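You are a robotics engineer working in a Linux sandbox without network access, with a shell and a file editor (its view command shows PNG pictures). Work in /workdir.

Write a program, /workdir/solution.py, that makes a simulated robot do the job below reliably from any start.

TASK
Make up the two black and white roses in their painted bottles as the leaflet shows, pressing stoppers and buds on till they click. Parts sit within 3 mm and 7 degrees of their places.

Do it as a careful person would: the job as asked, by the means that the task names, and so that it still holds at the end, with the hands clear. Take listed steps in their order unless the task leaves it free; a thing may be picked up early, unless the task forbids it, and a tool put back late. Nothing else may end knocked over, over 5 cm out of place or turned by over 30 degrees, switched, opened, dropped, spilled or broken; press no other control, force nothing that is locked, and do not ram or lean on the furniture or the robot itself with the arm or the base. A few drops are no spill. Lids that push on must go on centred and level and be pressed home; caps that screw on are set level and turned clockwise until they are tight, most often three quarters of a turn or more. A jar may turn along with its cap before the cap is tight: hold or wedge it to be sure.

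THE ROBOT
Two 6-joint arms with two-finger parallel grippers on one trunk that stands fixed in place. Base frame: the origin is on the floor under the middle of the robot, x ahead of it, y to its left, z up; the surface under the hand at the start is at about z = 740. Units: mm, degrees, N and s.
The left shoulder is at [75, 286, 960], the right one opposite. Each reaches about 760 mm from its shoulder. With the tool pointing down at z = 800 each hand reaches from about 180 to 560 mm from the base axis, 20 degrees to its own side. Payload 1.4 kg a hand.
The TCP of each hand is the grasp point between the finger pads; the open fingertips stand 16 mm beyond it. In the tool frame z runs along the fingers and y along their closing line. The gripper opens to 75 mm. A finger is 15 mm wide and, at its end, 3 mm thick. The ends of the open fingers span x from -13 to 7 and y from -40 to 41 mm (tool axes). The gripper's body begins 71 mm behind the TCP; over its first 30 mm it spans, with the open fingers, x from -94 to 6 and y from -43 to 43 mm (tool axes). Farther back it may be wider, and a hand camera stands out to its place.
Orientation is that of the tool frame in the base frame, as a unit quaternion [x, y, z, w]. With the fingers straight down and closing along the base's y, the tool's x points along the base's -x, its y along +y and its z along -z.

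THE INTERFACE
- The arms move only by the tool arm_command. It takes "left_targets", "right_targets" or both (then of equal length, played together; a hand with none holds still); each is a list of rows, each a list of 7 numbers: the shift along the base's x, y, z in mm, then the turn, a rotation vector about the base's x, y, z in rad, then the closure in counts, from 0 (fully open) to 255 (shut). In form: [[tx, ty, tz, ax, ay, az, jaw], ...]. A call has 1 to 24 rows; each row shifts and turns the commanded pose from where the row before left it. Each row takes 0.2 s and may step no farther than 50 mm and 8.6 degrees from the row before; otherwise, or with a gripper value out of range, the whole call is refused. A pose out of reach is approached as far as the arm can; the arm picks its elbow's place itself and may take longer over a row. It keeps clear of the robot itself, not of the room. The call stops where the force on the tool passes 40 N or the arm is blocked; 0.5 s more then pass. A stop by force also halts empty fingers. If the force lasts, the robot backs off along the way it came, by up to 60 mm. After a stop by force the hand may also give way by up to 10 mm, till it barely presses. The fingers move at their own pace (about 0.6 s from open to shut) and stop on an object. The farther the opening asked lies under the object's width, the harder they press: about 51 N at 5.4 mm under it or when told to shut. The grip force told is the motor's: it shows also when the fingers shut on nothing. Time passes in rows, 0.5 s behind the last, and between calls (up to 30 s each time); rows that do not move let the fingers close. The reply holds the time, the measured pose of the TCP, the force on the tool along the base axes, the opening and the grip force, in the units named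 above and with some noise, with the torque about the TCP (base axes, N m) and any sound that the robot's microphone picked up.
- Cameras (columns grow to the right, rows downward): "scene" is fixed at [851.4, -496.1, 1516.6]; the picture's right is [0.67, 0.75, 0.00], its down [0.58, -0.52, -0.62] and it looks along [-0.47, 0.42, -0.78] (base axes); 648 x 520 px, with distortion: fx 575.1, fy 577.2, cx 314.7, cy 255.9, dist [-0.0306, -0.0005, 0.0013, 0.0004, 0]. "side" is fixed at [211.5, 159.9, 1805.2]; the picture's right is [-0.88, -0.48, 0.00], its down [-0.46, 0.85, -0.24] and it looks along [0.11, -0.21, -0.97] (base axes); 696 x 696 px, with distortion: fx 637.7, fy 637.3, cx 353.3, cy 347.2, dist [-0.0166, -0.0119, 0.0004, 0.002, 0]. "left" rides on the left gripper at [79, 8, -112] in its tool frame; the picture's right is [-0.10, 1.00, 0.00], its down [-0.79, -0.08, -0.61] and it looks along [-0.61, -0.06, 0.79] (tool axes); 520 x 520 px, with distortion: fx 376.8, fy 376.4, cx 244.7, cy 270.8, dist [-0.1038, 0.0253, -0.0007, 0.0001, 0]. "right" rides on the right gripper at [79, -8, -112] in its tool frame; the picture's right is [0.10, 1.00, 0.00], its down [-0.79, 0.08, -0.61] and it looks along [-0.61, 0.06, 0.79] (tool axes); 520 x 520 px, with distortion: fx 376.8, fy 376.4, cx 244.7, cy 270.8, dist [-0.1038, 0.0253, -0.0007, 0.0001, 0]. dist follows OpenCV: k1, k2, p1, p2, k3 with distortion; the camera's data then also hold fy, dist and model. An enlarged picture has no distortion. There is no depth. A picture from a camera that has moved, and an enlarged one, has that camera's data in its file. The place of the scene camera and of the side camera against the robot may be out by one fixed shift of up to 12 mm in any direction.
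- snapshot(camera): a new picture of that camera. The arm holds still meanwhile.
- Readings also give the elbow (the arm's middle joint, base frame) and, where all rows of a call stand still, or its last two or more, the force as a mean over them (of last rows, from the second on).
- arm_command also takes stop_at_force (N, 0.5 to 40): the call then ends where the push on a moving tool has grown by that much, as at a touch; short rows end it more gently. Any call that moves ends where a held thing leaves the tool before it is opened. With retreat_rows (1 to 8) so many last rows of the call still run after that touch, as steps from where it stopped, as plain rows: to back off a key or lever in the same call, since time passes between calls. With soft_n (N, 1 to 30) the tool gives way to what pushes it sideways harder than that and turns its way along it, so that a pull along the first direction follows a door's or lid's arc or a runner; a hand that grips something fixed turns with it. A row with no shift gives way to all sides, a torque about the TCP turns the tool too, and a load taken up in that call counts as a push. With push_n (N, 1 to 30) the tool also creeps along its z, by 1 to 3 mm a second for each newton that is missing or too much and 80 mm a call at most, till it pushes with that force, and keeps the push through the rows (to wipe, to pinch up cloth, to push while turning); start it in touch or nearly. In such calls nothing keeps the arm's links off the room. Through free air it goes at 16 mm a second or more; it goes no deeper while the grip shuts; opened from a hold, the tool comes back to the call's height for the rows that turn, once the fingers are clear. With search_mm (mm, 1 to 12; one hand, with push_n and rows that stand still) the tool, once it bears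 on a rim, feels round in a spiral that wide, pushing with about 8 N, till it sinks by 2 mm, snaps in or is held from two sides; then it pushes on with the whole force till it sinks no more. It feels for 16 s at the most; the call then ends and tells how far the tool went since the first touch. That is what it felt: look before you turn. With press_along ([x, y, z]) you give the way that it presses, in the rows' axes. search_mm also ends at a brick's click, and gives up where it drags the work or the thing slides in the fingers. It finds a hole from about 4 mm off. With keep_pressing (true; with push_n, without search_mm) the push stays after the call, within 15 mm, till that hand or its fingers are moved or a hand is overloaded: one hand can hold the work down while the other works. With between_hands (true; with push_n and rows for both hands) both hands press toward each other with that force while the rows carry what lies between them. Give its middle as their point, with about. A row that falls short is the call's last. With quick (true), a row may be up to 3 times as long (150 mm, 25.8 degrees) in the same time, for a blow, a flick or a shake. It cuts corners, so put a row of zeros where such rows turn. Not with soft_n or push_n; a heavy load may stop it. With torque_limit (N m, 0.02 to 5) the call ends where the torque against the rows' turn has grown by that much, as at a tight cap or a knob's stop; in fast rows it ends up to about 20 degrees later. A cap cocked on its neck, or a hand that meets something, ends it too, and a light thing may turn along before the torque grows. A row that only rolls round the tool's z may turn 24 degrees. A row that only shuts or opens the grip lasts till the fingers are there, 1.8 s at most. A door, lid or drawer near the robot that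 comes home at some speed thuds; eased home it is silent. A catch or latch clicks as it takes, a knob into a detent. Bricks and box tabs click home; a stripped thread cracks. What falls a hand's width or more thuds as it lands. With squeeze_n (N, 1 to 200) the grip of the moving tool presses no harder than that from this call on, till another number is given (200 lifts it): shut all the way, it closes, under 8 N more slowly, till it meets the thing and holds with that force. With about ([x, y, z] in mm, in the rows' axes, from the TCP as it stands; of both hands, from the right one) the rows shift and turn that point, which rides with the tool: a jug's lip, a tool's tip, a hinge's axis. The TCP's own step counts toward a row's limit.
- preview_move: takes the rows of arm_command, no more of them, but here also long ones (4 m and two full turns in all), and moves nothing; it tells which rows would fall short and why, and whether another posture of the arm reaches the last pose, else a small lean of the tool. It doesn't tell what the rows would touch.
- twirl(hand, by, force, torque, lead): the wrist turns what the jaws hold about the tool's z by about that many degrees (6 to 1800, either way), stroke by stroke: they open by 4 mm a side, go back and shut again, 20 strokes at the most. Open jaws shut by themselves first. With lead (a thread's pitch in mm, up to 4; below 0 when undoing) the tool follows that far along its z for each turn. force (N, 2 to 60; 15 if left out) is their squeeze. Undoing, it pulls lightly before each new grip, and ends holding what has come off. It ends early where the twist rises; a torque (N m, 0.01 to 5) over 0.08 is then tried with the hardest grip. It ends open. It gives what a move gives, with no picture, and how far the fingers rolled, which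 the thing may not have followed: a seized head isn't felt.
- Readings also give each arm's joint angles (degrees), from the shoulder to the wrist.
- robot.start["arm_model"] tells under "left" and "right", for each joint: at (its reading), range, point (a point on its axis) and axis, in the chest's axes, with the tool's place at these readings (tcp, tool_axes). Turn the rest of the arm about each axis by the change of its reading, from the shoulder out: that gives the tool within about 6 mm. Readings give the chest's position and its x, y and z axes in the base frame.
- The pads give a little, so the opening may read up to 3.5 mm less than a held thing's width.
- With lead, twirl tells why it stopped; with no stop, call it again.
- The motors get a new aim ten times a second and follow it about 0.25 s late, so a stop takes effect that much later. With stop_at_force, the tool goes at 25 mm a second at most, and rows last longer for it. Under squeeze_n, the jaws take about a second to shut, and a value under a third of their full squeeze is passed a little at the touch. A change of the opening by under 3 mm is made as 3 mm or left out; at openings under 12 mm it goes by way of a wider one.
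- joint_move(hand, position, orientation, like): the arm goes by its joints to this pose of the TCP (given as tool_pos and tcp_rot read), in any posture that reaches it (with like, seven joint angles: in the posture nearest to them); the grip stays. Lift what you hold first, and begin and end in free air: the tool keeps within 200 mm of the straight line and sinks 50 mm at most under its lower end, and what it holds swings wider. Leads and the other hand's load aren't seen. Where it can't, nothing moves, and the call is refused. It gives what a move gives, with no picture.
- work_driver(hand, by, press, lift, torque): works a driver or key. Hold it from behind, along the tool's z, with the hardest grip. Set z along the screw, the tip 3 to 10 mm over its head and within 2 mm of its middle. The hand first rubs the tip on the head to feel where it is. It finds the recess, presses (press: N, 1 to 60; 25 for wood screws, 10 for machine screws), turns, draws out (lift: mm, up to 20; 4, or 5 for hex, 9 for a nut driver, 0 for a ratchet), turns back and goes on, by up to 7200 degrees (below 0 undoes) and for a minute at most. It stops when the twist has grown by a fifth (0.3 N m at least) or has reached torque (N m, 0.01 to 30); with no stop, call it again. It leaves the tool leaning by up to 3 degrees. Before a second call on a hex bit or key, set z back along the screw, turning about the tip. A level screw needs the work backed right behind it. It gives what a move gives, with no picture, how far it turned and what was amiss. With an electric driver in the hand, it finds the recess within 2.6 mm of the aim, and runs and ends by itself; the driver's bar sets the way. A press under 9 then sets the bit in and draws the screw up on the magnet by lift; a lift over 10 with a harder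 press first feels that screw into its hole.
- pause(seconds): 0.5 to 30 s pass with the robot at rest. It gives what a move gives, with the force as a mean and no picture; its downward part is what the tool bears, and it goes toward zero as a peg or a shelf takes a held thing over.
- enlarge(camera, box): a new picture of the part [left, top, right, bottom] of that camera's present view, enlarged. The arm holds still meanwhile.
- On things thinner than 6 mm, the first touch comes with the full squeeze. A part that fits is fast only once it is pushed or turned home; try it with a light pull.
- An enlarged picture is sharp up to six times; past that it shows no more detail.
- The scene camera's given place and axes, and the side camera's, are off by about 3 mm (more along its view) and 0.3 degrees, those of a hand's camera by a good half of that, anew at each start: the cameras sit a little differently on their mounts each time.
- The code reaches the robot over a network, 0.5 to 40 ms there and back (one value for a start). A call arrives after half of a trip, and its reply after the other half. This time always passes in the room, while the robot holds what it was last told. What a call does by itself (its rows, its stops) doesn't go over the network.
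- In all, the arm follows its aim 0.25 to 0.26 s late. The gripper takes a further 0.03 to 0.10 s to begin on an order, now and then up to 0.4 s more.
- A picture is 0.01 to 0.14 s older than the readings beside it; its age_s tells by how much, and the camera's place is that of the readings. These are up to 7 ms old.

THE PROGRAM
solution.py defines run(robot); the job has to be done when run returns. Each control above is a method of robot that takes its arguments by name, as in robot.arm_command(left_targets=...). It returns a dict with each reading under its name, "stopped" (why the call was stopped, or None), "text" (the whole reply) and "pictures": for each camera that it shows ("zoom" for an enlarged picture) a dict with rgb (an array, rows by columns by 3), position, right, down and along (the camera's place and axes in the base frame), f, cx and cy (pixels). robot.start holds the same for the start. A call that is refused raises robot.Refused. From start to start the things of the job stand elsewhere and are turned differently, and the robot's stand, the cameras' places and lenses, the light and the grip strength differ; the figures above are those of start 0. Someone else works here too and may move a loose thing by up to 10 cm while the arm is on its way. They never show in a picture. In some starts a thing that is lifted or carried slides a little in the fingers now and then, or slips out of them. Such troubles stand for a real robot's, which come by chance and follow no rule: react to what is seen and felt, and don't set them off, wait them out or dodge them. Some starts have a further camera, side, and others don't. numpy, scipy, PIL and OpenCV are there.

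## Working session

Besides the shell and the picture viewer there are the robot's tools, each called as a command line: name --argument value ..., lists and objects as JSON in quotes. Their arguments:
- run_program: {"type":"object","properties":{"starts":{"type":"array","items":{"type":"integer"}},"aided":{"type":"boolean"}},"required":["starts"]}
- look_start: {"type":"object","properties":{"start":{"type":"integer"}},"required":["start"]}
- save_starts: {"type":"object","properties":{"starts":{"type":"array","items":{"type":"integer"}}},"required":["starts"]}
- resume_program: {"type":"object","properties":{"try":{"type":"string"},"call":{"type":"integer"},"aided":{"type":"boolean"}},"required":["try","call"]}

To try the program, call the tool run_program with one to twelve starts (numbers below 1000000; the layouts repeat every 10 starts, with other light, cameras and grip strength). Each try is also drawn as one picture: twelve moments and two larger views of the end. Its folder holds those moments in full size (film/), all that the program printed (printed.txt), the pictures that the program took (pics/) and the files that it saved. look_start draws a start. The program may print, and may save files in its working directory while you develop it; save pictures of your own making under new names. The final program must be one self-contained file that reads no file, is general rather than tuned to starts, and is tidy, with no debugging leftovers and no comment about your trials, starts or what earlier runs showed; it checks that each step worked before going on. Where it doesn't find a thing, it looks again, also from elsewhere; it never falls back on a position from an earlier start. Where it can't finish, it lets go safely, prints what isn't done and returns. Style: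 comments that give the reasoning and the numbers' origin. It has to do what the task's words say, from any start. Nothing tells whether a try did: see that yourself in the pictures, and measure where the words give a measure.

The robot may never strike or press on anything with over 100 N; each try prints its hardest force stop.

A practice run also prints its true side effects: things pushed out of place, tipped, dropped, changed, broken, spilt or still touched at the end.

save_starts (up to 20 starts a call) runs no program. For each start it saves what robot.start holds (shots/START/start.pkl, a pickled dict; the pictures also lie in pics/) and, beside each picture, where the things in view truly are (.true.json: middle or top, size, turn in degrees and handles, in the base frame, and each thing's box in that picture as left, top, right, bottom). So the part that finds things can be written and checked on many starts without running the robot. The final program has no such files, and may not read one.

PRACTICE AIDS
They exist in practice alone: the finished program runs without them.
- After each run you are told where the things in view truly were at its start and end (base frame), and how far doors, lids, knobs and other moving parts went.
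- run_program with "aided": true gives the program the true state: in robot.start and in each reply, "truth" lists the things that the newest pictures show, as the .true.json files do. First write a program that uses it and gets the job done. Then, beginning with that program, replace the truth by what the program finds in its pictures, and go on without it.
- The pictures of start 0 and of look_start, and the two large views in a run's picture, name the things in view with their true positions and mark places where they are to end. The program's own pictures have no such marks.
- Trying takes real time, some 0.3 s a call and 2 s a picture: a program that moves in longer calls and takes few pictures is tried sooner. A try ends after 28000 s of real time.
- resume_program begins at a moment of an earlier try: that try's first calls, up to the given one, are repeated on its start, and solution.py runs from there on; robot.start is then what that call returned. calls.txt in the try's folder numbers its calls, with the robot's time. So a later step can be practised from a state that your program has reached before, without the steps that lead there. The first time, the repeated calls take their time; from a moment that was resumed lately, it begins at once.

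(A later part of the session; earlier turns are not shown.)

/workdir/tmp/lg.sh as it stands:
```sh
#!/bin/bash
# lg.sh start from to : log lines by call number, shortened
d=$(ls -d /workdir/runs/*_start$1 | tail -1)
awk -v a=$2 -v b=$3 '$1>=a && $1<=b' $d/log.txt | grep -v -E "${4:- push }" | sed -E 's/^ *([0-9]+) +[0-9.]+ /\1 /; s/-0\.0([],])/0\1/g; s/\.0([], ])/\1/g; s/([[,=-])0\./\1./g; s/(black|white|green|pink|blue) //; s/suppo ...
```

run_program --starts '[150,152,153,154,155,156,157,158,159,163,165,171]' --aided true

```text
start 150: the program ran to its end; ended at 2193 s after 1254 calls; force stops 0; side effects: none; picture: runs/031_start150/film.png
truly, at the start (base frame, mm): bud bottle middle [638.0, 108.0, 792.0], turned 115.0 degrees; leaf sprig middle [563.0, 183.0, 763.0], turned -6.0 degrees; stem sleeve middle [609.0, -130.0, 754.0], turned -140.0 degrees; calyx middle [414.0, 149.0, 754.0], turned 61.0 degrees; large petal cup middle [412.0, -339.0, 762.0], turned 69.0 degrees; medium petal cup middle [303.0, 102.0, 762.0], turned 9.0 degrees; small petal cup middle [625.0, -328.0, 752.0], turned -91.0 degrees; bud bottle middle [633.0, -259.0, 787.0], turned 148.0 degrees; leaf sprig middle [292.0, -281.0, 763.0], turned -4.0 degrees; stem sleeve middle [269.0, 237.0, 754.0], turned 75.0 degrees; calyx middle [293.0, -129.0, 754.0], turned 60.0 degrees; large petal cup middle [379.0, 333.0, 762.0], turned 114.0 degrees; medium petal cup middle [486.0, -175.0, 762.0], turned -146.0 degrees; small petal cup middle [272.0, 49.0, 752.0], turned -76.0 degrees; name plate middle [545.0, -5.0, 772.0], turned -90.0 degrees; stopper stem middle [525.0, 235.0, 809.0], turned -90.0 degrees
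truly, at the end (base frame, mm): bud bottle middle [433.0, 47.0, 818.0], turned -42.0 degrees; leaf sprig middle [433.0, 48.0, 902.0], turned -90.0 degrees; stem sleeve middle [434.0, -57.0, 902.0], turned -153.0 degrees; calyx middle [433.0, 47.0, 941.0], turned 13.0 degrees; large petal cup middle [433.0, 47.0, 959.0], turned -149.0 degrees; medium petal cup middle [433.0, 47.0, 965.0], turned 120.0 degrees; small petal cup middle [433.0, 47.0, 971.0], turned -44.0 degrees; bud bottle middle [433.0, -57.0, 808.0], turned 90.0 degrees; leaf sprig middle [434.0, -57.0, 882.0], turned 89.0 degrees; stem sleeve middle [433.0, 47.0, 922.0], turned 119.0 degrees; calyx middle [434.0, -56.0, 921.0], turned 12.0 degrees; large petal cup middle [434.0, -57.0, 939.0], turned 17.0 degrees; medium petal cup middle [434.0, -57.0, 945.0], turned -116.0 degrees; small petal cup middle [434.0, -57.0, 951.0], turned 61.0 degrees; name plate middle [392.0, -5.0, 781.0], turned -90.0 degrees; stopper stem middle [433.0, 47.0, 920.0], turned -51.0 degrees
Trying again: the blue bottle slid in the fingers to where it is thinner
Both roses are made up.
calls 1254 clock 2192.8

start 152: the program ran to its end; ended at 2704 s after 1442 calls; force stops 0; side effects: none; picture: runs/031_start152/film.png
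truly, at the start (base frame, mm): bud bottle middle [664.0, 203.0, 763.0], turned -93.0 degrees; leaf sprig middle [521.0, 70.0, 763.0], turned 146.0 degrees; stem sleeve middle [479.0, -289.0, 763.0], turned 70.0 degrees; calyx middle [347.0, 195.0, 754.0], turned -78.0 degrees; large petal cup middle [514.0, -167.0, 762.0], turned 78.0 degrees; medium petal cup middle [488.0, 152.0, 762.0], turned 84.0 degrees; small petal cup middle [321.0, -157.0, 761.0], turned 120.0 degrees; bud bottle middle [639.0, -85.0, 778.0], turned 108.0 degrees; leaf sprig middle [334.0, -358.0, 763.0], turned -8.0 degrees; stem sleeve middle [315.0, 248.0, 763.0], turned -96.0 degrees; calyx middle [368.0, -285.0, 754.0], turned -17.0 degrees; large petal cup middle [289.0, 326.0, 762.0], turned -92.0 degrees; medium petal cup middle [638.0, -381.0, 753.0], turned 30.0 degrees; small petal cup middle [273.0, 91.0, 753.0], turned -99.0 degrees; name plate middle [545.0, -5.0, 772.0], turned -90.0 degrees; stopper stem middle [525.0, 235.0, 809.0], turned -90.0 degrees
truly, at the end (base frame, mm): bud bottle middle [434.0, 47.0, 818.0], turned -30.0 degrees; leaf sprig middle [434.0, 48.0, 902.0], turned 90.0 degrees; calyx middle [434.0, 48.0, 941.0], turned -53.0 degrees; large petal cup middle [434.0, 48.0, 959.0], turned 109.0 degrees; medium petal cup middle [434.0, 48.0, 965.0], turned 168.0 degrees; small petal cup middle [433.0, 48.0, 971.0], turned 177.0 degrees; bud bottle middle [433.0, -57.0, 808.0], turned 87.0 degrees; leaf sprig middle [433.0, -57.0, 882.0], turned 86.0 degrees; stem sleeve middle [434.0, 48.0, 922.0], turned -82.0 degrees; calyx middle [433.0, -57.0, 921.0], turned 54.0 degrees; large petal cup middle [433.0, -57.0, 939.0], turned 151.0 degrees; medium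 petal cup middle [434.0, -57.0, 945.0], turned 112.0 degrees; small petal cup middle [434.0, -57.0, 951.0], turned -149.0 degrees; name plate middle [392.0, -5.0, 781.0], turned -90.0 degrees; stopper stem middle [434.0, 47.0, 920.0], turned -48.0 degrees; rose bud middle [434.0, 47.0, 983.0], turned 144.0 degrees
Trying again: the white stopper stem is not where it should be
Trying again: the white stopper stem is not in sight
Trying again: the white stopper stem is not in sight
Trying again: the white stopper stem is not in sight
Trying again: the white stopper stem is not where it should be
Both roses are made up.
calls 1442 clock 2704.5

start 153: the program ran to its end; ended at 2346 s after 1217 calls; force stops 0; side effects: none; picture: runs/031_start153/film.png
truly, at the start (base frame, mm): bud bottle middle [729.0, 295.0, 797.0], turned 47.0 degrees; leaf sprig middle [656.0, 160.0, 750.0], turned -101.0 degrees; stem sleeve middle [481.0, -232.0, 763.0], turned -77.0 degrees; calyx middle [437.0, 305.0, 754.0], turned 98.0 degrees; large petal cup middle [364.0, -278.0, 762.0], turned 42.0 degrees; medium petal cup middle [323.0, 348.0, 756.0], turned -73.0 degrees; small petal cup middle [379.0, -156.0, 761.0], turned 148.0 degrees; bud bottle middle [509.0, -181.0, 796.0], turned 30.0 degrees; leaf sprig middle [414.0, -210.0, 763.0], turned 7.0 degrees; stem sleeve middle [538.0, 230.0, 763.0], turned -112.0 degrees; calyx middle [341.0, -83.0, 754.0], turned 100.0 degrees; large petal cup middle [503.0, 345.0, 762.0], turned 10.0 degrees; medium petal cup middle [575.0, -45.0, 762.0], turned 166.0 degrees; small petal cup middle [319.0, 262.0, 752.0], turned -35.0 degrees; name plate middle [595.0, 45.0, 772.0], turned -90.0 degrees;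 stopper stem middle [575.0, 285.0, 809.0], turned -90.0 degrees
truly, at the end (base frame, mm): bud bottle middle [483.0, 97.0, 818.0], turned 103.0 degrees; leaf sprig middle [484.0, 97.0, 903.0], turned -90.0 degrees; stem sleeve middle [484.0, -6.0, 902.0], turned -3.0 degrees; calyx middle [483.0, 97.0, 941.0], turned 53.0 degrees; large petal cup middle [486.0, 97.0, 960.0], turned 158.0 degrees; medium petal cup middle [495.0, 101.0, 980.0], turned -114.0 degrees; small petal cup middle [379.0, -156.0, 761.0], turned 148.0 degrees; bud bottle middle [483.0, -7.0, 808.0], turned 96.0 degrees; leaf sprig middle [483.0, -7.0, 883.0], turned 90.0 degrees; stem sleeve middle [484.0, 97.0, 922.0], turned -83.0 degrees; large petal cup middle [483.0, -7.0, 939.0], turned -9.0 degrees; medium petal cup middle [575.0, -45.0, 762.0], turned 166.0 degrees; small petal cup middle [319.0, 262.0, 752.0], turned -35.0 degrees; name plate middle [442.0, 45.0, 781.0], turned -90.0 degrees; stopper stem middle [483.0, 97.0, 920.0], turned -64.0 degrees; rose bud middle [326.0, 135.0, 748.0], turned -172.0 degrees
Trying again: the black medium cup slid in the fingers to where it is thinner
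Trying again: the black medium cup slipped out of the fingers
Trying again: the black medium cup is not in sight
Trying again: the black medium cup is not in sight
Trying again: the black medium cup is not in sight
Trying again: the black medium cup is not in sight
Trying again: no grip reaches the black medium cup
Trying again: no grip reaches the black medium cup
Trying again: no grip reaches the black medium cup
Trying again: no grip reaches the black medium cup
Not in place: black medium cup, white medium cup, white small cup, black small cup, black bud, white bud
KeyboardInterrupt too many troubles ['run2545', 'run2456', 'work2438', 'persist2423', 'note2501'] 1217

start 154: the program ran to its end; ended at 1837 s after 1040 calls; force stops 0; side effects: none; picture: runs/031_start154/film.png
truly, at the start (base frame, mm): bud bottle middle [500.0, 270.0, 806.0], turned 3.0 degrees; leaf sprig middle [564.0, 5.0, 763.0], turned -6.0 degrees; stem sleeve middle [550.0, -209.0, 763.0], turned -80.0 degrees; calyx middle [440.0, 134.0, 754.0], turned -172.0 degrees; large petal cup middle [311.0, -154.0, 762.0], turned -21.0 degrees; medium petal cup middle [312.0, 57.0, 762.0], turned -65.0 degrees; small petal cup middle [510.0, -158.0, 761.0], turned -19.0 degrees; bud bottle middle [497.0, -222.0, 796.0], turned -150.0 degrees; leaf sprig middle [540.0, -407.0, 763.0], turned -151.0 degrees; stem sleeve middle [343.0, -46.0, 763.0], turned 129.0 degrees; calyx middle [458.0, -284.0, 754.0], turned 117.0 degrees; large petal cup middle [405.0, 214.0, 762.0], turned 87.0 degrees; medium petal cup middle [389.0, -214.0, 762.0], turned -114.0 degrees; small petal cup middle [298.0, 281.0, 761.0], turned 58.0 degrees; name plate middle [545.0, -55.0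, 772.0], turned -90.0 degrees; stopper stem middle [525.0, 185.0, 809.0], turned -90.0 degrees
truly, at the end (base frame, mm): bud bottle middle [433.0, -3.0, 818.0], turned 2.0 degrees; leaf sprig middle [433.0, -3.0, 902.0], turned -89.0 degrees; calyx middle [433.0, -4.0, 941.0], turned -133.0 degrees; large petal cup middle [433.0, -3.0, 959.0], turned -65.0 degrees; medium petal cup middle [433.0, -3.0, 965.0], turned -82.0 degrees; leaf sprig middle [432.0, -107.0, 882.0], turned -91.0 degrees; stem sleeve middle [433.0, -4.0, 922.0], turned 130.0 degrees; calyx middle [433.0, -107.0, 921.0], turned 126.0 degrees; large petal cup middle [433.0, -107.0, 939.0], turned 91.0 degrees; medium petal cup middle [433.0, -107.0, 945.0], turned -78.0 degrees; small petal cup middle [433.0, -107.0, 951.0], turned -11.0 degrees; name plate middle [392.0, -55.0, 781.0], turned -90.0 degrees; stopper stem middle [433.0, -3.0, 920.0], turned -149.0 degrees; stopper stem middle [433.0, -107.0, 900.0], turned -87.0 degrees; rose bud middle [433.0, -107.0, 963.0], turned -145.0 degrees; tea towel middle [366.0, -581.0, 759.0], its own corners [[367.0, -532.0, 741.0], [445.0, -677.0, 742.0], [409.0, -660.0, 772.0], [261.0, -474.0, 741.0]], 24% lying open
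Both roses are made up.
calls 1040 clock 1836.6

start 155: the program ran to its end; ended at 2452 s after 1392 calls; force stops 0; side effects: none; picture: runs/031_start155/film.png
truly, at the start (base frame, mm): bud bottle middle [592.0, 108.0, 806.0], turned -98.0 degrees; leaf sprig middle [618.0, 322.0, 763.0], turned -95.0 degrees; stem sleeve middle [627.0, -186.0, 763.0], turned 165.0 degrees; calyx middle [526.0, 286.0, 754.0], turned -56.0 degrees; large petal cup middle [380.0, -61.0, 762.0], turned -146.0 degrees; medium petal cup middle [322.0, 215.0, 755.0], turned -82.0 degrees; small petal cup middle [357.0, -146.0, 761.0], turned -34.0 degrees; bud bottle middle [519.0, -145.0, 796.0], turned 111.0 degrees; leaf sprig middle [612.0, -334.0, 755.0], turned -86.0 degrees; stem sleeve middle [321.0, 272.0, 746.0], turned -90.0 degrees; calyx middle [680.0, -239.0, 745.0], turned 127.0 degrees; large petal cup middle [315.0, 67.0, 754.0], turned 122.0 degrees; medium petal cup middle [520.0, -281.0, 762.0], turned 56.0 degrees; small petal cup middle [445.0, 306.0, 761.0], turned 20.0 degrees; name plate middle [595.0, 45.0, 772.0], turned -90.0 degrees; stopper stem middle [575.0, 285.0, 809.0], turned -90.0 degrees
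truly, at the end (base frame, mm): bud bottle middle [483.0, 97.0, 818.0], turned -44.0 degrees; leaf sprig middle [483.0, 97.0, 902.0], turned -90.0 degrees; stem sleeve middle [483.0, -7.0, 902.0], turned -154.0 degrees; calyx middle [483.0, 97.0, 941.0], turned -107.0 degrees; large petal cup middle [483.0, 96.0, 959.0], turned -134.0 degrees; medium petal cup middle [483.0, 97.0, 965.0], turned 180.0 degrees; small petal cup middle [483.0, 96.0, 971.0], turned 2.0 degrees; bud bottle middle [483.0, -7.0, 808.0], turned -178.0 degrees; leaf sprig middle [483.0, -7.0, 882.0], turned 90.0 degrees; stem sleeve middle [483.0, 97.0, 922.0], turned 42.0 degrees; calyx middle [483.0, -7.0, 921.0], turned 96.0 degrees; large petal cup middle [483.0, -7.0, 939.0], turned 62.0 degrees; medium petal cup middle [483.0, -7.0, 945.0], turned 179.0 degrees; small petal cup middle [483.0, -7.0, 951.0], turned 25.0 degrees; name plate middle [442.0, 45.0, 781.0], turned -90.0 degrees; stopper stem middle [483.0, 97.0, 920.0], turned -142.0 degrees
Trying again: the pink bottle slipped out of the fingers
Both roses are made up.
calls 1392 clock 2451.5

start 156: the program ran to its end; ended at 1929 s after 1128 calls; force stops 0; side effects: none; picture: runs/031_start156/film.png
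truly, at the start (base frame, mm): bud bottle middle [518.0, 114.0, 806.0], turned 82.0 degrees; leaf sprig middle [573.0, 282.0, 763.0], turned -83.0 degrees; stem sleeve middle [364.0, -334.0, 763.0], turned 148.0 degrees; calyx middle [370.0, 119.0, 754.0], turned 60.0 degrees; large petal cup middle [440.0, -195.0, 762.0], turned 143.0 degrees; medium petal cup middle [460.0, 238.0, 762.0], turned -129.0 degrees; small petal cup middle [501.0, -407.0, 752.0], turned 24.0 degrees; bud bottle middle [566.0, -122.0, 796.0], turned 117.0 degrees; leaf sprig middle [392.0, -133.0, 763.0], turned -2.0 degrees; stem sleeve middle [473.0, 184.0, 763.0], turned -25.0 degrees; calyx middle [404.0, -281.0, 754.0], turned 30.0 degrees; large petal cup middle [295.0, 219.0, 762.0], turned 73.0 degrees; medium petal cup middle [643.0, -270.0, 753.0], turned -178.0 degrees; small petal cup middle [273.0, 85.0, 753.0], turned 143.0 degrees; name plate middle [545.0, -5.0, 772.0], turned -90.0 degrees; stopper stem middle [525.0, 235.0, 809.0], turned -90.0 degrees
truly, at the end (base frame, mm): bud bottle middle [433.0, 47.0, 818.0], turned -30.0 degrees; leaf sprig middle [433.0, 47.0, 902.0], turned -90.0 degrees; stem sleeve middle [433.0, -58.0, 902.0], turned -90.0 degrees; large petal cup middle [432.0, 47.0, 959.0], turned 100.0 degrees; medium petal cup middle [432.0, 48.0, 965.0], turned 128.0 degrees; small petal cup middle [432.0, 48.0, 971.0], turned 127.0 degrees; bud bottle middle [433.0, -57.0, 808.0], turned 144.0 degrees; leaf sprig middle [433.0, -57.0, 882.0], turned 91.0 degrees; stem sleeve middle [433.0, 48.0, 922.0], turned -3.0 degrees; calyx middle [433.0, -58.0, 921.0], turned 64.0 degrees; large petal cup middle [433.0, -57.0, 939.0], turned 85.0 degrees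; medium petal cup middle [433.0, -58.0, 945.0], turned -161.0 degrees; small petal cup middle [433.0, -57.0, 951.0], turned 84.0 degrees; name plate middle [392.0, -5.0, 781.0], turned -90.0 degrees; stopper stem middle [433.0, 47.0, 920.0], turned -48.0 degrees; rose bud middle [433.0, 47.0, 983.0], turned 143.0 degrees
Both roses are made up.
calls 1128 clock 1929.4

start 157: the program ran to its end; ended at 2122 s after 1206 calls; force stops 0; side effects: none; picture: runs/031_start157/film.png
truly, at the start (base frame, mm): bud bottle middle [574.0, 47.0, 806.0], turned 179.0 degrees; leaf sprig middle [596.0, 228.0, 755.0], turned -177.0 degrees; stem sleeve middle [406.0, -203.0, 763.0], turned -9.0 degrees; calyx middle [265.0, 135.0, 745.0], turned -1.0 degrees; large petal cup middle [344.0, -335.0, 762.0], turned 136.0 degrees; medium petal cup middle [369.0, 183.0, 762.0], turned 17.0 degrees; small petal cup middle [526.0, -128.0, 761.0], turned 125.0 degrees; bud bottle middle [525.0, -215.0, 796.0], turned -90.0 degrees; leaf sprig middle [645.0, -407.0, 754.0], turned -39.0 degrees; stem sleeve middle [485.0, 230.0, 763.0], turned 119.0 degrees; calyx middle [327.0, -168.0, 754.0], turned 36.0 degrees; large petal cup middle [430.0, 265.0, 762.0], turned -90.0 degrees; medium petal cup middle [598.0, -265.0, 756.0], turned -115.0 degrees; small petal cup middle [294.0, -25.0, 761.0], turned -55.0 degrees; name plate middle [545.0, -55.0, 772.0], turned -90.0 degrees; stopper stem middle [525.0, 185.0, 809.0], turned -90.0 degrees
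truly, at the end (base frame, mm): bud bottle middle [433.0, -3.0, 818.0], turned 163.0 degrees; leaf sprig middle [433.0, -4.0, 902.0], turned 90.0 degrees; stem sleeve middle [433.0, -107.0, 902.0], turned 22.0 degrees; calyx middle [433.0, -3.0, 941.0], turned -116.0 degrees; large petal cup middle [433.0, -3.0, 959.0], turned -121.0 degrees; medium petal cup middle [433.0, -3.0, 965.0], turned 44.0 degrees; small petal cup middle [433.0, -3.0, 971.0], turned 90.0 degrees; bud bottle middle [433.0, -107.0, 808.0], turned -21.0 degrees; leaf sprig middle [434.0, -107.0, 882.0], turned 90.0 degrees; stem sleeve middle [433.0, -3.0, 922.0], turned 133.0 degrees; calyx middle [433.0, -107.0, 921.0], turned 30.0 degrees; large petal cup middle [433.0, -107.0, 939.0], turned -124.0 degrees; medium petal cup middle [433.0, -107.0, 945.0], turned 146.0 degrees; small petal cup middle [433.0, -107.0, 951.0], turned -139.0 degrees; name plate middle [392.0, -55.0, 781.0], turned -90.0 degrees; stopper stem middle [433.0, -3.0, 920.0], turned -60.0 degrees
Trying again: the white medium cup is not where it should be
Both roses are made up.
calls 1206 clock 2122.1

start 158: the program ran to its end; ended at 1640 s after 842 calls; force stops 0; side effects: none; picture: runs/031_start158/film.png
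truly, at the start (base frame, mm): bud bottle middle [646.0, 162.0, 784.0], turned 122.0 degrees; leaf sprig middle [525.0, 365.0, 763.0], turned 0.0 degrees; stem sleeve middle [616.0, -232.0, 754.0], turned 163.0 degrees; calyx middle [276.0, 129.0, 748.0], turned 107.0 degrees; large petal cup middle [426.0, -245.0, 762.0], turned -127.0 degrees; medium petal cup middle [468.0, 281.0, 762.0], turned 160.0 degrees; small petal cup middle [496.0, -145.0, 761.0], turned -115.0 degrees; bud bottle middle [408.0, -97.0, 796.0], turned -137.0 degrees; leaf sprig middle [299.0, -180.0, 763.0], turned 152.0 degrees; stem sleeve middle [296.0, 276.0, 763.0], turned -51.0 degrees; calyx middle [581.0, -360.0, 745.0], turned -173.0 degrees; large petal cup middle [367.0, 300.0, 762.0], turned -116.0 degrees; medium petal cup middle [597.0, -93.0, 755.0], turned 144.0 degrees; small petal cup middle [343.0, 156.0, 761.0], turned 116.0 degrees; name plate middle [545.0, 45.0, 772.0], turned -90.0 degrees; stopper stem middle [525.0, 285.0, 809.0], turned -90.0 degrees
truly, at the end (base frame, mm): bud bottle middle [434.0, 97.0, 818.0], turned 139.0 degrees; leaf sprig middle [434.0, 97.0, 903.0], turned -90.0 degrees; stem sleeve middle [432.0, -7.0, 902.0], turned -157.0 degrees; calyx middle [385.0, 211.0, 754.0], turned -153.0 degrees; large petal cup middle [426.0, -245.0, 762.0], turned -127.0 degrees; medium petal cup middle [468.0, 281.0, 762.0], turned 160.0 degrees; small petal cup middle [496.0, -145.0, 761.0], turned -115.0 degrees; bud bottle middle [432.0, -7.0, 808.0], turned -116.0 degrees; leaf sprig middle [432.0, -7.0, 883.0], turned 91.0 degrees; stem sleeve middle [434.0, 97.0, 922.0], turned -17.0 degrees; calyx middle [581.0, -360.0, 745.0], turned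 -173.0 degrees; large petal cup middle [387.0, 320.0, 762.0], turned 141.0 degrees; medium petal cup middle [597.0, -93.0, 755.0], turned 146.0 degrees; small petal cup middle [508.0, 200.0, 761.0], turned -143.0 degrees; name plate middle [392.0, 45.0, 781.0], turned -90.0 degrees; stopper stem middle [434.0, 97.0, 920.0], turned -140.0 degrees
Trying again: the green calyx slipped out of the fingers
Trying again: no grip reaches the green calyx
Trying again: no grip reaches the green calyx
Trying again: no grip reaches the green calyx
Trying again: no grip reaches the green calyx
Trying again: no grip reaches the green calyx
Trying again: no grip reaches the green calyx
Trying again: no grip reaches the green calyx
Trying again: no grip reaches the green calyx
Trying again: no grip reaches the green calyx
Not in place: green calyx, green calyx, white large cup, black large cup, black medium cup, white medium cup, white small cup, black small cup, black bud, white bud
KeyboardInterrupt too many troubles ['run2545', 'run2456', 'work2438', 'persist2423', 'note2501'] 842

start 159: the program ran to its end; ended at 2126 s after 1270 calls; force stops 0; side effects: none; picture: runs/031_start159/film.png
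truly, at the start (base frame, mm): bud bottle middle [587.0, 47.0, 806.0], turned -117.0 degrees; leaf sprig middle [657.0, 254.0, 754.0], turned -143.0 degrees; stem sleeve middle [385.0, -168.0, 763.0], turned 111.0 degrees; calyx middle [489.0, 122.0, 754.0], turned -89.0 degrees; large petal cup middle [352.0, -231.0, 762.0], turned 95.0 degrees; medium petal cup middle [388.0, 58.0, 762.0], turned -103.0 degrees; small petal cup middle [341.0, -374.0, 761.0], turned 145.0 degrees; bud bottle middle [517.0, -319.0, 796.0], turned 110.0 degrees; leaf sprig middle [488.0, -235.0, 763.0], turned 152.0 degrees; stem sleeve middle [380.0, -3.0, 763.0], turned 125.0 degrees; calyx middle [402.0, -309.0, 754.0], turned 127.0 degrees; large petal cup middle [392.0, 242.0, 762.0], turned 65.0 degrees; medium petal cup middle [666.0, -400.0, 753.0], turned 29.0 degrees; small petal cup middle [434.0, 136.0, 761.0], turned 90.0 degrees; name plate middle [595.0, -55.0, 772.0], turned -90.0 degrees; stopper stem middle [575.0, 185.0, 809.0], turned -90.0 degrees
truly, at the end (base frame, mm): bud bottle middle [483.0, -3.0, 818.0], turned -141.0 degrees; leaf sprig middle [484.0, -4.0, 902.0], turned 89.0 degrees; stem sleeve middle [482.0, -107.0, 902.0], turned -179.0 degrees; calyx middle [483.0, -4.0, 941.0], turned -10.0 degrees; large petal cup middle [483.0, -4.0, 959.0], turned 35.0 degrees; medium petal cup middle [484.0, -4.0, 965.0], turned -66.0 degrees; small petal cup middle [483.0, -4.0, 971.0], turned -66.0 degrees; bud bottle middle [483.0, -107.0, 808.0], turned 150.0 degrees; leaf sprig middle [482.0, -107.0, 882.0], turned -90.0 degrees; stem sleeve middle [483.0, -4.0, 922.0], turned -178.0 degrees; calyx middle [483.0, -108.0, 921.0], turned -166.0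 degrees; large petal cup middle [483.0, -108.0, 939.0], turned 9.0 degrees; medium petal cup middle [482.0, -107.0, 945.0], turned 69.0 degrees; small petal cup middle [482.0, -107.0, 951.0], turned 89.0 degrees; name plate middle [442.0, -55.0, 781.0], turned -90.0 degrees; stopper stem middle [483.0, -3.0, 920.0], turned -90.0 degrees
Trying again: the white bud is not where it should be
Both roses are made up.
calls 1270 clock 2126.0

start 163: the program ran to its end; ended at 3111 s after 1736 calls; force stops 0; side effects: none; picture: runs/031_start163/film.png
truly, at the start (base frame, mm): bud bottle middle [729.0, 295.0, 797.0], turned 47.0 degrees; leaf sprig middle [656.0, 160.0, 750.0], turned -101.0 degrees; stem sleeve middle [481.0, -232.0, 763.0], turned -77.0 degrees; calyx middle [437.0, 305.0, 754.0], turned 98.0 degrees; large petal cup middle [364.0, -278.0, 762.0], turned 42.0 degrees; medium petal cup middle [323.0, 348.0, 756.0], turned -73.0 degrees; small petal cup middle [379.0, -156.0, 761.0], turned 148.0 degrees; bud bottle middle [509.0, -181.0, 796.0], turned 30.0 degrees; leaf sprig middle [414.0, -210.0, 763.0], turned 7.0 degrees; stem sleeve middle [538.0, 230.0, 763.0], turned -112.0 degrees; calyx middle [341.0, -83.0, 754.0], turned 100.0 degrees; large petal cup middle [503.0, 345.0, 762.0], turned 10.0 degrees; medium petal cup middle [575.0, -45.0, 762.0], turned 166.0 degrees; small petal cup middle [319.0, 262.0, 752.0], turned -35.0 degrees; name plate middle [595.0, 45.0, 772.0], turned -90.0 degrees; stopper stem middle [575.0, 285.0, 809.0], turned -90.0 degrees
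truly, at the end (base frame, mm): bud bottle middle [483.0, 96.0, 818.0], turned 111.0 degrees; leaf sprig middle [483.0, 96.0, 902.0], turned -90.0 degrees; stem sleeve middle [482.0, -7.0, 902.0], turned -117.0 degrees; calyx middle [483.0, 96.0, 941.0], turned 95.0 degrees; large petal cup middle [483.0, 96.0, 959.0], turned 67.0 degrees; medium petal cup middle [483.0, 96.0, 965.0], turned -150.0 degrees; small petal cup middle [483.0, 96.0, 971.0], turned -149.0 degrees; bud bottle middle [483.0, -7.0, 808.0], turned 81.0 degrees; leaf sprig middle [482.0, -7.0, 882.0], turned 90.0 degrees; stem sleeve middle [483.0, 96.0, 922.0], turned -150.0 degrees; calyx middle [482.0, -7.0, 921.0], turned 4.0 degrees; large petal cup middle [483.0, -7.0, 939.0], turned -4.0 degrees; medium petal cup middle [483.0, -7.0, 945.0], turned 169.0 degrees; small petal cup middle [483.0, -7.0, 951.0], turned 114.0 degrees; name plate middle [442.0, 45.0, 781.0], turned -90.0 degrees; stopper stem middle [483.0, 96.0, 920.0], turned -90.0 degrees
Trying again: the black medium cup is not where it should be
Trying again: the black bud slipped out of the fingers
Trying again: the black bud is not in sight
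Trying again: the black bud is not in sight
Trying again: the black bud is not in sight
Trying again: the black bud is not in sight
Trying again: the black bud is not in sight
Trying again: the black bud is not in sight
Trying again: the black bud is not in sight
Trying again: the black bud is not in sight
Not in place: black bud, white bud
KeyboardInterrupt too many troubles ['run2545', 'run2456', 'work2438', 'persist2423', 'note2501'] 1736

start 165: the program ran to its end; ended at 1914 s after 1123 calls; force stops 0; side effects: none; picture: runs/031_start165/film.png
truly, at the start (base frame, mm): bud bottle middle [592.0, 108.0, 806.0], turned -98.0 degrees; leaf sprig middle [618.0, 322.0, 763.0], turned -95.0 degrees; stem sleeve middle [627.0, -186.0, 763.0], turned 165.0 degrees; calyx middle [526.0, 286.0, 754.0], turned -56.0 degrees; large petal cup middle [380.0, -61.0, 762.0], turned -146.0 degrees; medium petal cup middle [322.0, 215.0, 755.0], turned -82.0 degrees; small petal cup middle [357.0, -146.0, 761.0], turned -34.0 degrees; bud bottle middle [519.0, -145.0, 796.0], turned 111.0 degrees; leaf sprig middle [612.0, -334.0, 755.0], turned -86.0 degrees; stem sleeve middle [321.0, 272.0, 746.0], turned -90.0 degrees; calyx middle [680.0, -239.0, 745.0], turned 127.0 degrees; large petal cup middle [315.0, 67.0, 754.0], turned 122.0 degrees; medium petal cup middle [520.0, -281.0, 762.0], turned 56.0 degrees; small petal cup middle [445.0, 306.0, 761.0], turned 20.0 degrees; name plate middle [595.0, 45.0, 772.0], turned -90.0 degrees; stopper stem middle [575.0, 285.0, 809.0], turned -90.0 degrees
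truly, at the end (base frame, mm): bud bottle middle [483.0, 97.0, 818.0], turned 164.0 degrees; leaf sprig middle [483.0, 97.0, 902.0], turned -90.0 degrees; stem sleeve middle [483.0, -6.0, 902.0], turned -175.0 degrees; calyx middle [483.0, 97.0, 941.0], turned -103.0 degrees; large petal cup middle [483.0, 97.0, 959.0], turned 143.0 degrees; medium petal cup middle [483.0, 97.0, 965.0], turned -146.0 degrees; small petal cup middle [483.0, 97.0, 971.0], turned 45.0 degrees; bud bottle middle [483.0, -7.0, 808.0], turned 111.0 degrees; leaf sprig middle [482.0, -7.0, 882.0], turned 91.0 degrees; stem sleeve middle [483.0, 97.0, 922.0], turned -111.0 degrees; calyx middle [483.0, -6.0, 921.0], turned 85.0 degrees; large petal cup middle [483.0, -6.0, 939.0], turned 90.0 degrees; medium petal cup middle [483.0, -6.0, 945.0], turned 104.0 degrees; small petal cup middle [483.0, -6.0, 951.0], turned -22.0 degrees; name plate middle [442.0, 45.0, 781.0], turned -90.0 degrees; stopper stem middle [483.0, 97.0, 920.0], turned -126.0 degrees
Both roses are made up.
calls 1123 clock 1914.4

start 171: the program ran to its end; ended at 2150 s after 1241 calls; force stops 0; side effects: none; picture: runs/031_start171/film.png
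truly, at the start (base frame, mm): bud bottle middle [545.0, 95.0, 806.0], turned -104.0 degrees; leaf sprig middle [663.0, 257.0, 754.0], turned -11.0 degrees; stem sleeve middle [354.0, -97.0, 763.0], turned -175.0 degrees; calyx middle [491.0, 155.0, 754.0], turned 70.0 degrees; large petal cup middle [458.0, -286.0, 762.0], turned -72.0 degrees; medium petal cup middle [272.0, 288.0, 755.0], turned 156.0 degrees; small petal cup middle [571.0, -407.0, 752.0], turned -86.0 degrees; bud bottle middle [541.0, -67.0, 796.0], turned 180.0 degrees; leaf sprig middle [643.0, -367.0, 754.0], turned -28.0 degrees; stem sleeve middle [309.0, 114.0, 763.0], turned -137.0 degrees; calyx middle [520.0, -401.0, 745.0], turned -115.0 degrees; large petal cup middle [395.0, 330.0, 762.0], turned 93.0 degrees; medium petal cup middle [459.0, -175.0, 762.0], turned 100.0 degrees; small petal cup middle [409.0, 143.0, 761.0], turned 66.0 degrees; name plate middle [545.0, -5.0, 772.0], turned -90.0 degrees; stopper stem middle [525.0, 235.0, 809.0], turned -90.0 degrees
truly, at the end (base frame, mm): bud bottle middle [433.0, 47.0, 818.0], turned -154.0 degrees; leaf sprig middle [433.0, 47.0, 902.0], turned -90.0 degrees; stem sleeve middle [433.0, -57.0, 902.0], turned -140.0 degrees; calyx middle [433.0, 47.0, 941.0], turned 128.0 degrees; large petal cup middle [433.0, 47.0, 959.0], turned -90.0 degrees; medium petal cup middle [433.0, 47.0, 965.0], turned 101.0 degrees; small petal cup middle [433.0, 47.0, 971.0], turned -48.0 degrees; bud bottle middle [433.0, -57.0, 808.0], turned 95.0 degrees; leaf sprig middle [433.0, -57.0, 882.0], turned 91.0 degrees; stem sleeve middle [433.0, 47.0, 922.0], turned -44.0 degrees; calyx middle [433.0, -57.0, 921.0], turned -118.0 degrees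; large petal cup middle [433.0, -58.0, 939.0], turned 76.0 degrees; medium petal cup middle [432.0, -57.0, 945.0], turned 97.0 degrees; small petal cup middle [433.0, -58.0, 951.0], turned 22.0 degrees; name plate middle [392.0, -5.0, 781.0], turned -90.0 degrees; stopper stem middle [433.0, 47.0, 920.0], turned -103.0 degrees
Trying again: the white bud slipped out of the fingers
Both roses are made up.
calls 1241 clock 2150.0
```

```bash
cd /workdir; for s in 153 158 163; do n=$(grep -m1 -E "TROUBLE.*(slid|slipped)" runs/031_start$s/log.txt | awk '{print $1}'); echo "== $s first slip at $n"; bash tmp/lg.sh $s $((n-45)) $((n+330)) " push | base | as before| leaflet " 250 | head -48; done
```

```text
== 153 first slip at 866
821 dipped force=[-1.9,1.2,-.2] off=[-.6,-.4,2,.3,.5,0] passed=True 
823 down force=[6.4,-4.2,1.6] off=[-.3,1.4,0,0,0,.2] 
824 down force=[-1.3,-.2,2.9] off=[1.2,.5,-.6,0,0,.2] 
831 compare large cup S[[.61,.66],[.74,.64],[.66,.62]] V[[.63,.64],[.14,.21],[.3,.19]] fits=1 moved=[1,.2,.7,.2,-.3,.1] host=[.7,.7,.5,-.1,0,0] slip=[-1.7,1.1,-.9] #93
831 check large cup off=[.3,-.5,.2,.3,-.3,0] tilt=.2 
831 attempt medium cup 
838 inspect medium cup S[.6] moved=[.5,.3,-.2] tilt=52 #94
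838 plan medium cup arm=right pitch=-59.8 width=42.7 opening=49.7 drop=4.5 cost=76.8 goal=[481.8,89.1,952.5] tilt=.1 
842 approach medium cup S.63 V[.57] moved=[-.7,.1,-.2,.4,0,-.5] #95
853 at grasp miss=[-.3,-1.5,-3.3,-1,-.3,-.9] 
854 shut gap=41.2 grip=4.8 
856 grip medium cup S[.53,.53] V[.36] moved=[-.5,1.3,.3,-1.8,1.2,2] gap=41.2 #96
862 compare medium cup S[[.65,.74],[.72,.75],[.66,.61]] V[[.36,.26],[.08,.16],[.63,.52]] fits=1 moved=[.5,.1,.1,.3,-.1,-.1] host=[1.8,-.3,-1.6,-.2,0,0] slip=[-.9,-2,.6] #97
864 cut short why=stopped in row 3 (right hand): the held thing left the tool; the commanded pose is now the measured one force=[-.8,-.4,-.4] 
866 TROUBLE what=Trouble('the medium cup slid in the fingers to where it is thinner') where=['<lambda>2438', 'advance2402', 'put_in2341', 'enter2292', 'line_up2265', 'settle518', 'play410', 'mind_load422'] 
866 attempt medium cup 
867 TROUBLE what=Trouble('the medium cup slipped out of the fingers') where=['<lambda>2438', 'advance2377', 'back_off1970', 'glide482', 'go468', 'play410', 'mind_load419'] 
867 attempt medium cup 
930 survey missing=['medium cup'] 
930 TROUBLE what=Trouble('the medium cup is not in sight') where=['<lambda>2438', 'advance2382'] 
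930 attempt medium cup 
994 survey missing=['medium cup'] 
994 TROUBLE what=Trouble('the medium cup is not in sight') where=['<lambda>2438', 'advance2382'] 
994 attempt medium cup 
1058 survey missing=['medium cup'] 
1058 TROUBLE what=Trouble('the medium cup is not in sight') where=['<lambda>2438', 'advance2382'] 
1058 attempt medium cup 
1125 survey missing=['medium cup'] 
1125 TROUBLE what=Trouble('the medium cup is not in sight') where=['<lambda>2438', 'advance2382'] 
1125 attempt medium cup 
1191 survey missing=[] 
== 158 first slip at 682
641 settled ok=True miss=[-.1,-.5,-.5,-.5,-.1,-.5] 
643 compare sleeve S[[.59,.85],[.78,.61],[0,0]] V[[.41,.23],[.17,.23],[0,0]] fits=1 moved=[0,0,0,0,0,0] host=[-.2,0,0,0,0,0] slip=[-.1,-.1,-.2] #66
643 lined miss=[.1,-.5,2,-.5,-.1,0] aim=[.1,-.5,0] 
644 dipped force=[-3.1,-2.6,-.7] off=[.1,-.5,2,-.5,-.1,0] passed=True 
646 down force=[4.8,4.8,1.9] off=[.7,-2.1,.2,-.3,0,0] 
647 down force=[.8,1.3,1.5] off=[0,-1.5,0,-.2,-.1,.1] 
648 down force=[1,-.4,2.1] off=[-.4,-.2,-.9,-.2,.1,-.1] 
649 down force=[.4,-.1,3.4] off=[-.4,-.2,-.7,-.3,.1,-.1] 
656 compare sleeve S[[.67,.69],[.78,.79],[.76,.71]] V[[.6,.59],[.21,.24],[.7,.61]] fits=1 moved=[-.2,-.2,1.2,0,-.3,4.1] host=[-.2,-.4,1.4,.1,-.4,0] slip=[-1.1,0,-1.8] #67
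656 check sleeve off=[-.5,.1,-.1,-.1,.1,0] tilt=1 
656 attempt calyx 
661 inspect calyx S[.8] moved=[.3,.9,-.5] tilt=60.1 #68
661 plan calyx arm=right pitch=-80.9 width=22.1 opening=38.1 drop=None cost=34.7 goal=[378.9,-162.8,755.2] tilt=59.1 
666 approach calyx S.71 V[.76] moved=[-1.1,.5,.1,.5,.3,.3] #69
676 at grasp miss=[-.2,-.2,-1,.1,.3,-.4] 
677 shut gap=18.3 grip=14.1 
679 grip calyx S[.18,.18] V[.58] moved=[-3.9,0,-2.8,-.2,2.5,.1] gap=18.3 #70
679 replan drop=None cost=7.8 goal=[373,-160.9,755.2] slid=[1.4,0,.9,-.5,-.1,-.1] 
680 cut short why=stopped in row 9 (right hand): the held thing left the tool; the commanded pose is now the measured one force=[.5,-.3,-.5] 
682 TROUBLE what=Trouble('the calyx slipped out of the fingers') where=['<lambda>2438', 'advance2401', 'set_aside2158', 'move1944', 'go468', 'play410', 'mind_load419'] 
682 attempt calyx 
748 survey missing=[] 
754 inspect calyx S[.69] moved=[-.8,-.2,1.1] tilt=179.8 #71
754 attempt small cup 
759 inspect small cup S[.63] moved=[-.9,.1,0] tilt=.5 #72
759 plan small cup arm=left pitch=-1.2 width=29.8 opening=45.8 drop=None cost=10 goal=[498.1,198.5,749.6] tilt=0 
762 approach small cup S.64 V[.75] moved=[.1,-1.2,0,-.3,.7,.3] #73
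765 at grasp miss=[.5,-.3,-.1,-.2,-.3,-.1] 
766 shut gap=28.2 grip=7.9 
768 grip small cup S[.68,.68] V[.59] moved=[0,.5,.5,-.2,-.3,.4] gap=28.2 #74
777 attempt calyx 
783 inspect calyx S[.68] moved=[.7,1.2,.2] tilt=179.8 #75
783 attempt large cup 
787 inspect large cup S[.63] moved=[-.3,.7,.5] tilt=.1 #76
787 plan large cup arm=left pitch=9.2 width=55.5 opening=71.5 drop=None cost=13.2 goal=[373.7,322.8,749.4] tilt=0 
789 approach large cup S.71 V[.88] moved=[-.7,-.3,0,.1,-.1,.4] #77
792 at grasp miss=[-.1,-.3,-.8,-.5,-.9,-.3] 
793 shut gap=54.2 grip=5.8 
795 grip large cup S[.71,.71] V[.8] moved=[.6,0,-.6,1,0,-.3] gap=54.2 #78
801 attempt calyx 
805 inspect calyx S[.69] moved=[-.4,-.7,-.2] tilt=179.8 #79
805 TROUBLE what=Trouble('no grip reaches the calyx') where=['<lambda>2438', 'advance2385', 'plan1900', 'best_set_down1863'] 
805 attempt calyx 
809 inspect calyx S[.71] moved=[-.4,0,0] tilt=179.7 #80
809 TROUBLE what=Trouble('no grip reaches the calyx') where=['<lambda>2438', 'advance2385', 'plan1900', 'best_set_down1863'] 
809 attempt calyx 
815 inspect calyx S[.68] moved=[-.5,-.1,.4] tilt=179.7 #81
815 TROUBLE what=Trouble('no grip reaches the calyx') where=['<lambda>2438', 'advance2385', 'plan1900', 'best_set_down1863'] 
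== 163 first slip at 1213
1174 at grasp miss=[-.7,.4,-1.1,.2,.6,.9] 
1175 shut gap=14.8 grip=9.4 
1177 grip bud S[.31,.31] V[.45] moved=[1,1.4,1.3,-.7,-2.1,.9] gap=14.8 #133
1177 replan drop=.5 cost=.6 goal=[481.9,89,967.6] slid=[-3.1,1.4,2.5,-1.1,-3.3,.6] 
1184 compare bud S[[.67,.73],[0,.52],[.75,.74]] V[[.4,.44],[0,.08],[.42,.39]] fits=1 moved=[0,2.4,-.5,8.6,5,-.5] host=[1,-1.9,.2,-.3,-.2,0] slip=[-2,.9,-.9] #134
1197 settled ok=True miss=[.1,.2,-.3,.5,.3,-.2] 
1199 compare bud S[[.63,.48],[0,0],[.69,.6]] V[[.31,.45],[0,0],[.26,.38]] fits=1 moved=[-1.3,.5,-.4,1,2,-.2] host=[.3,-.6,0,0,0,0] slip=[-.3,.2,-.1] #135
1199 lined miss=[-1.6,1.3,1.8,1.5,2.2,0] aim=[-1.5,1.3,0] 
1203 settled ok=True miss=[.5,0,-.9,.2,.1,0] 
1205 compare bud S[[.64,.64],[0,0],[.6,.67]] V[[.3,.46],[0,0],[.26,.37]] fits=1 moved=[.9,-.7,-.3,-.5,-1.3,.1] host=[-.2,0,.1,0,0,0] slip=[.5,-.6,0] #136
1205 lined miss=[1.5,-.7,1.2,-.3,-1.2,0] aim=[1.5,-.7,0] 
1207 settled ok=True miss=[-.2,-.6,.3,-.5,-1,.3] 
1209 compare bud S[[.73,.63],[0,.27],[.64,.62]] V[[.32,.47],[0,.03],[.27,.38]] fits=1 moved=[.3,-.1,0,.2,-.1,0] host=[-.5,-.3,.1,0,0,0] slip=[0,.2,.1] #137
1209 lined miss=[.6,-.4,2.7,-.3,-1.1,0] aim=[.6,-.4,0] 
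1210 dipped force=[-2.7,1.9,.2] off=[.6,-.4,2.7,-.3,-1.1,0] passed=True 
1211 cut short why=stopped in row 3 (left hand): the held thing left the tool; the commanded pose is now the measured one force=[-.7,0,-.5] 
1213 TROUBLE what=Trouble('the bud slipped out of the fingers') where=['<lambda>2438', 'advance2402', 'put_in2341', 'enter2296', 'relax457', 'play410', 'mind_load419'] 
1213 attempt bud 
1279 survey missing=['bud'] 
1279 TROUBLE what=Trouble('the bud is not in sight') where=['<lambda>2438', 'advance2382'] 
1279 attempt bud 
1343 survey missing=['bud'] 
1343 TROUBLE what=Trouble('the bud is not in sight') where=['<lambda>2438', 'advance2382'] 
1343 attempt bud 
1406 survey missing=['bud'] 
1406 TROUBLE what=Trouble('the bud is not in sight') where=['<lambda>2438', 'advance2382'] 
1406 attempt bud 
1471 survey missing=['bud'] 
1471 TROUBLE what=Trouble('the bud is not in sight') where=['<lambda>2438', 'advance2382'] 
1471 attempt bud 
1535 survey missing=['bud'] 
1535 TROUBLE what=Trouble('the bud is not in sight') where=['<lambda>2438', 'advance2382'] 
1535 attempt bud 
```

```bash
cd /workdir; cat tmp/ov.py; bash tmp/lg.sh 163 1165 1177 " push " 250; bash tmp/lg.sh 153 1191 1200 " push " 250; echo == 152; n=$(grep -m1 TROUBLE runs/031_start152/log.txt | awk '{print $1}'); bash tmp/lg.sh 152 $((n-10)) $((n+400)) " push | leaflet " 200 | grep -v "as before" | head -40; python3 - <<'EOF'
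from PIL import Image
ims=[]
for s in (153,163):
    im=Image.open(f'/workdir/runs/031_start{s}/film.png');print(im.size)
import os
print(os.listdir('/workdir/runs/031_start163/film'))
EOF
```

```text
import sys,glob,cv2,numpy as np
# ov.py start n1 n2 ... [sSIZE] : contact sheet of overlays
a=sys.argv[1:];size=400
if a[-1][0]=='s': size=int(a.pop()[1:])
d=a[0] if '/' in a[0] else sorted(glob.glob(f'/workdir/runs/*_start{a[0]}'))[-1];ims=[]
for n in a[1:]:
    im=cv2.imread(f'{d}/ov/{int(n):03d}.jpg')
    for i in range(0,im.shape[1],520):
        t=cv2.resize(im[:,i:i+520],(size,size),interpolation=cv2.INTER_AREA);cv2.putText(t,n,(4,18),0,.6,(0,255,255),2);ims.append(t)
c=min(len(ims),1600//size//2*2)
while len(ims)%c: ims.append(ims[0]*0)
cv2.imwrite('/workdir/tmp/a.png',np.vstack([np.hstack(ims[i:i+c]) for i in range(0,len(ims),c)]))
1174 at grasp miss=[-.7,.4,-1.1,.2,.6,.9] 
1175 shut gap=14.8 grip=9.4 
1177 grip bud S[.31,.31] V[.45] moved=[1,1.4,1.3,-.7,-2.1,.9] gap=14.8 #133
1177 replan drop=.5 cost=.6 goal=[481.9,89,967.6] slid=[-3.1,1.4,2.5,-1.1,-3.3,.6] 
1191 base at=[472.1,37.9,749.3] S[.46,.34] 
1191 as before medium cup S.42 
1191 as before small cup S.4 
1191 as before small cup S.62 
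1191 as before bud S.55 
1191 as before bud S.51 
1191 survey missing=[] 
1198 inspect medium cup S[.35] moved=[2.9,-2.4,-2.2] tilt=61.3 #98
1198 TROUBLE what=Trouble('no grip reaches the medium cup') where=['<lambda>2438', 'advance2385', 'plan1900', 'best_set_down1863'] 
1198 attempt medium cup 
== 152
372 compare stopper stem S[[.63,.75],[.59,.61]] V[[.48,.48],[.35,.35]] fits=1 moved=[1.2,-.7,.5,.1,0,.3] host=[1.1,-.6,.6,-.1,-.3,0] slip=[-1.6,.5,-1.6] #38
372 check stopper stem off=[0,-.1,-.2,.2,.3,0] tilt=.7 
372 attempt stopper stem 
378 inspect stopper stem S[.74] moved=[.3,-.7,-.4] tilt=.1 #39
378 plan stopper stem arm=right pitch=-20 width=5.9 opening=21.9 drop=.5 cost=7 goal=[411.5,-54.9,842.2] tilt=.1 
380 approach stopper stem S.13 V[.49] moved=[-1.9,.4,0,.1,-.1,.7] #40
380 TROUBLE what=Trouble('the stopper stem is not where it should be') where=['<lambda>2438', 'advance2393', 'take2091', 'approach2082'] 
380 attempt stopper stem 
444 base at=[404.2,-3,748.8] S[.51,.37] 
444 survey missing=['stopper stem'] 
444 TROUBLE what=Trouble('the stopper stem is not in sight') where=['<lambda>2438', 'advance2382'] 
444 attempt stopper stem 
508 base at=[403.9,-2.8,749.6] S[.51,.39] 
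508 survey missing=['stopper stem'] 
508 TROUBLE what=Trouble('the stopper stem is not in sight') where=['<lambda>2438', 'advance2382'] 
508 attempt stopper stem 
572 base at=[404.1,-2.6,748.9] S[.53,.4] 
572 survey missing=['stopper stem'] 
572 TROUBLE what=Trouble('the stopper stem is not in sight') where=['<lambda>2438', 'advance2382'] 
572 attempt stopper stem 
638 base at=[403.8,-2.9,748.8] S[.49,.36] 
638 survey missing=[] 
644 inspect stopper stem S[.14] moved=[1.2,1.6,-1.7] tilt=3.5 #41
644 TROUBLE what=Trouble('the stopper stem is not where it should be') where=['<lambda>2438', 'advance2383', 'inspect2061'] 
644 attempt stopper stem 
710 base at=[404.4,-2.6,748.6] S[.48,.36] 
710 survey missing=[] 
715 inspect stopper stem S[.78] moved=[-.7,-.3,-.9] tilt=13 #42
715 plan stopper stem arm=right pitch=-20.3 width=5.9 opening=21.9 drop=.5 cost=7.3 goal=[411.9,-55.2,841.7] tilt=.3 
718 approach stopper stem S.74 V[.48] moved=[.3,-1,.1,-.8,0,-2.5] #43
729 at grasp miss=[0,-.1,-.3,.5,.1,-1.1] 
730 shut gap=5 grip=29.6 
732 grip stopper stem S[.54,.54] V[.19] moved=[1.2,.1,-1.3,0,-.3,.1] gap=5 #44
738 compare stopper stem S[[.72,.63],[.55,.68]] V[[.2,.23],[.39,.42]] fits=1 moved=[-.5,0,.2,-.2,.7,-.2] host=[0,.7,.6,-.1,-.2,0] slip=[5.2,0,1.2] #45
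741 settled ok=True miss=[.4,-.2,.6,-.6,.6,-.7] 
743 compare stopper stem S[[.68,.58],[.58,.65]] V[[.2,.23],[.38,.33]] fits=1 moved=[-.6,.3,.2,.2,.3,0] host=[.6,-.9,.4,0,0,0] slip=[-1,0,-.9] #46
743 lined miss=[-.2,1.4,2.9,-.4,.9,0] aim=[-.8,.9,0] 
747 settled ok=True miss=[.3,-.1,.5,-1,.3,-.4] 
749 compare stopper stem S[[.74,.62],[.5,.63]] V[[.2,.22],[.41,.35]] fits=1 moved=[.8,-.4,-.1,-.3,-.6,0] host=[-.6,.8,-.4,0,0,0] slip=[.9,0,.7] #47
749 lined miss=[2.2,-.9,3.4,-1.3,-.3,0] aim=[1.5,-1.4,0] 
(1280, 1000)
(1280, 1000)
['01_54s.png', '07_1346s.png', '10_2940s.png', '08_1837s.png', '04_515s.png', '02_170s.png', '00_0s.png', '03_264s.png', '06_1088s.png', '09_2266s.png', '11_3111s.png', '05_795s.png']
```

```bash
cd /workdir/tmp; python3 ov.py 163 131 132 133 134 137 s330; cp a.png b.png; python3 ov.py 153 95 96 97 98 s330; cp a.png c.png;  python3 ov.py 152 39 40 41 42 s330; cp a.png d.png; python3 ov.py 158 68 69 70 71 s330; bash lg.sh 163 1130 1174 " push " 250 | tail -8
```

```text
1145 dipped force=[-2.5,2.6,-.9] off=[.2,.1,2.6,.5,.5,0] passed=True 
1153 compare small cup S[[.67,.63],[.29,.69],[.69,.65]] V[[.4,.6],[.03,.2],[.36,.61]] fits=1 moved=[.5,-.2,1.6,.7,-.6,1.2] host=[.2,-.6,.3,.2,-.5,0] slip=[-1.2,1.1,.2] #130
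1153 check small cup off=[.1,.3,1.3,.5,-.1,0] tilt=.5 
1153 attempt bud 
1160 inspect bud S[.67,.47] moved=[-1.1,.5,1] tilt=90.3 #131
1160 plan bud arm=left pitch=-56.4 width=17 opening=33 drop=.5 cost=44.8 goal=[481.9,89,967.6] tilt=.2 
1163 approach bud S.54 V[.55] moved=[-1.2,.4,.2,-1,.4,-.7] #132
1174 at grasp miss=[-.7,.4,-1.1,.2,.6,.9] 
```

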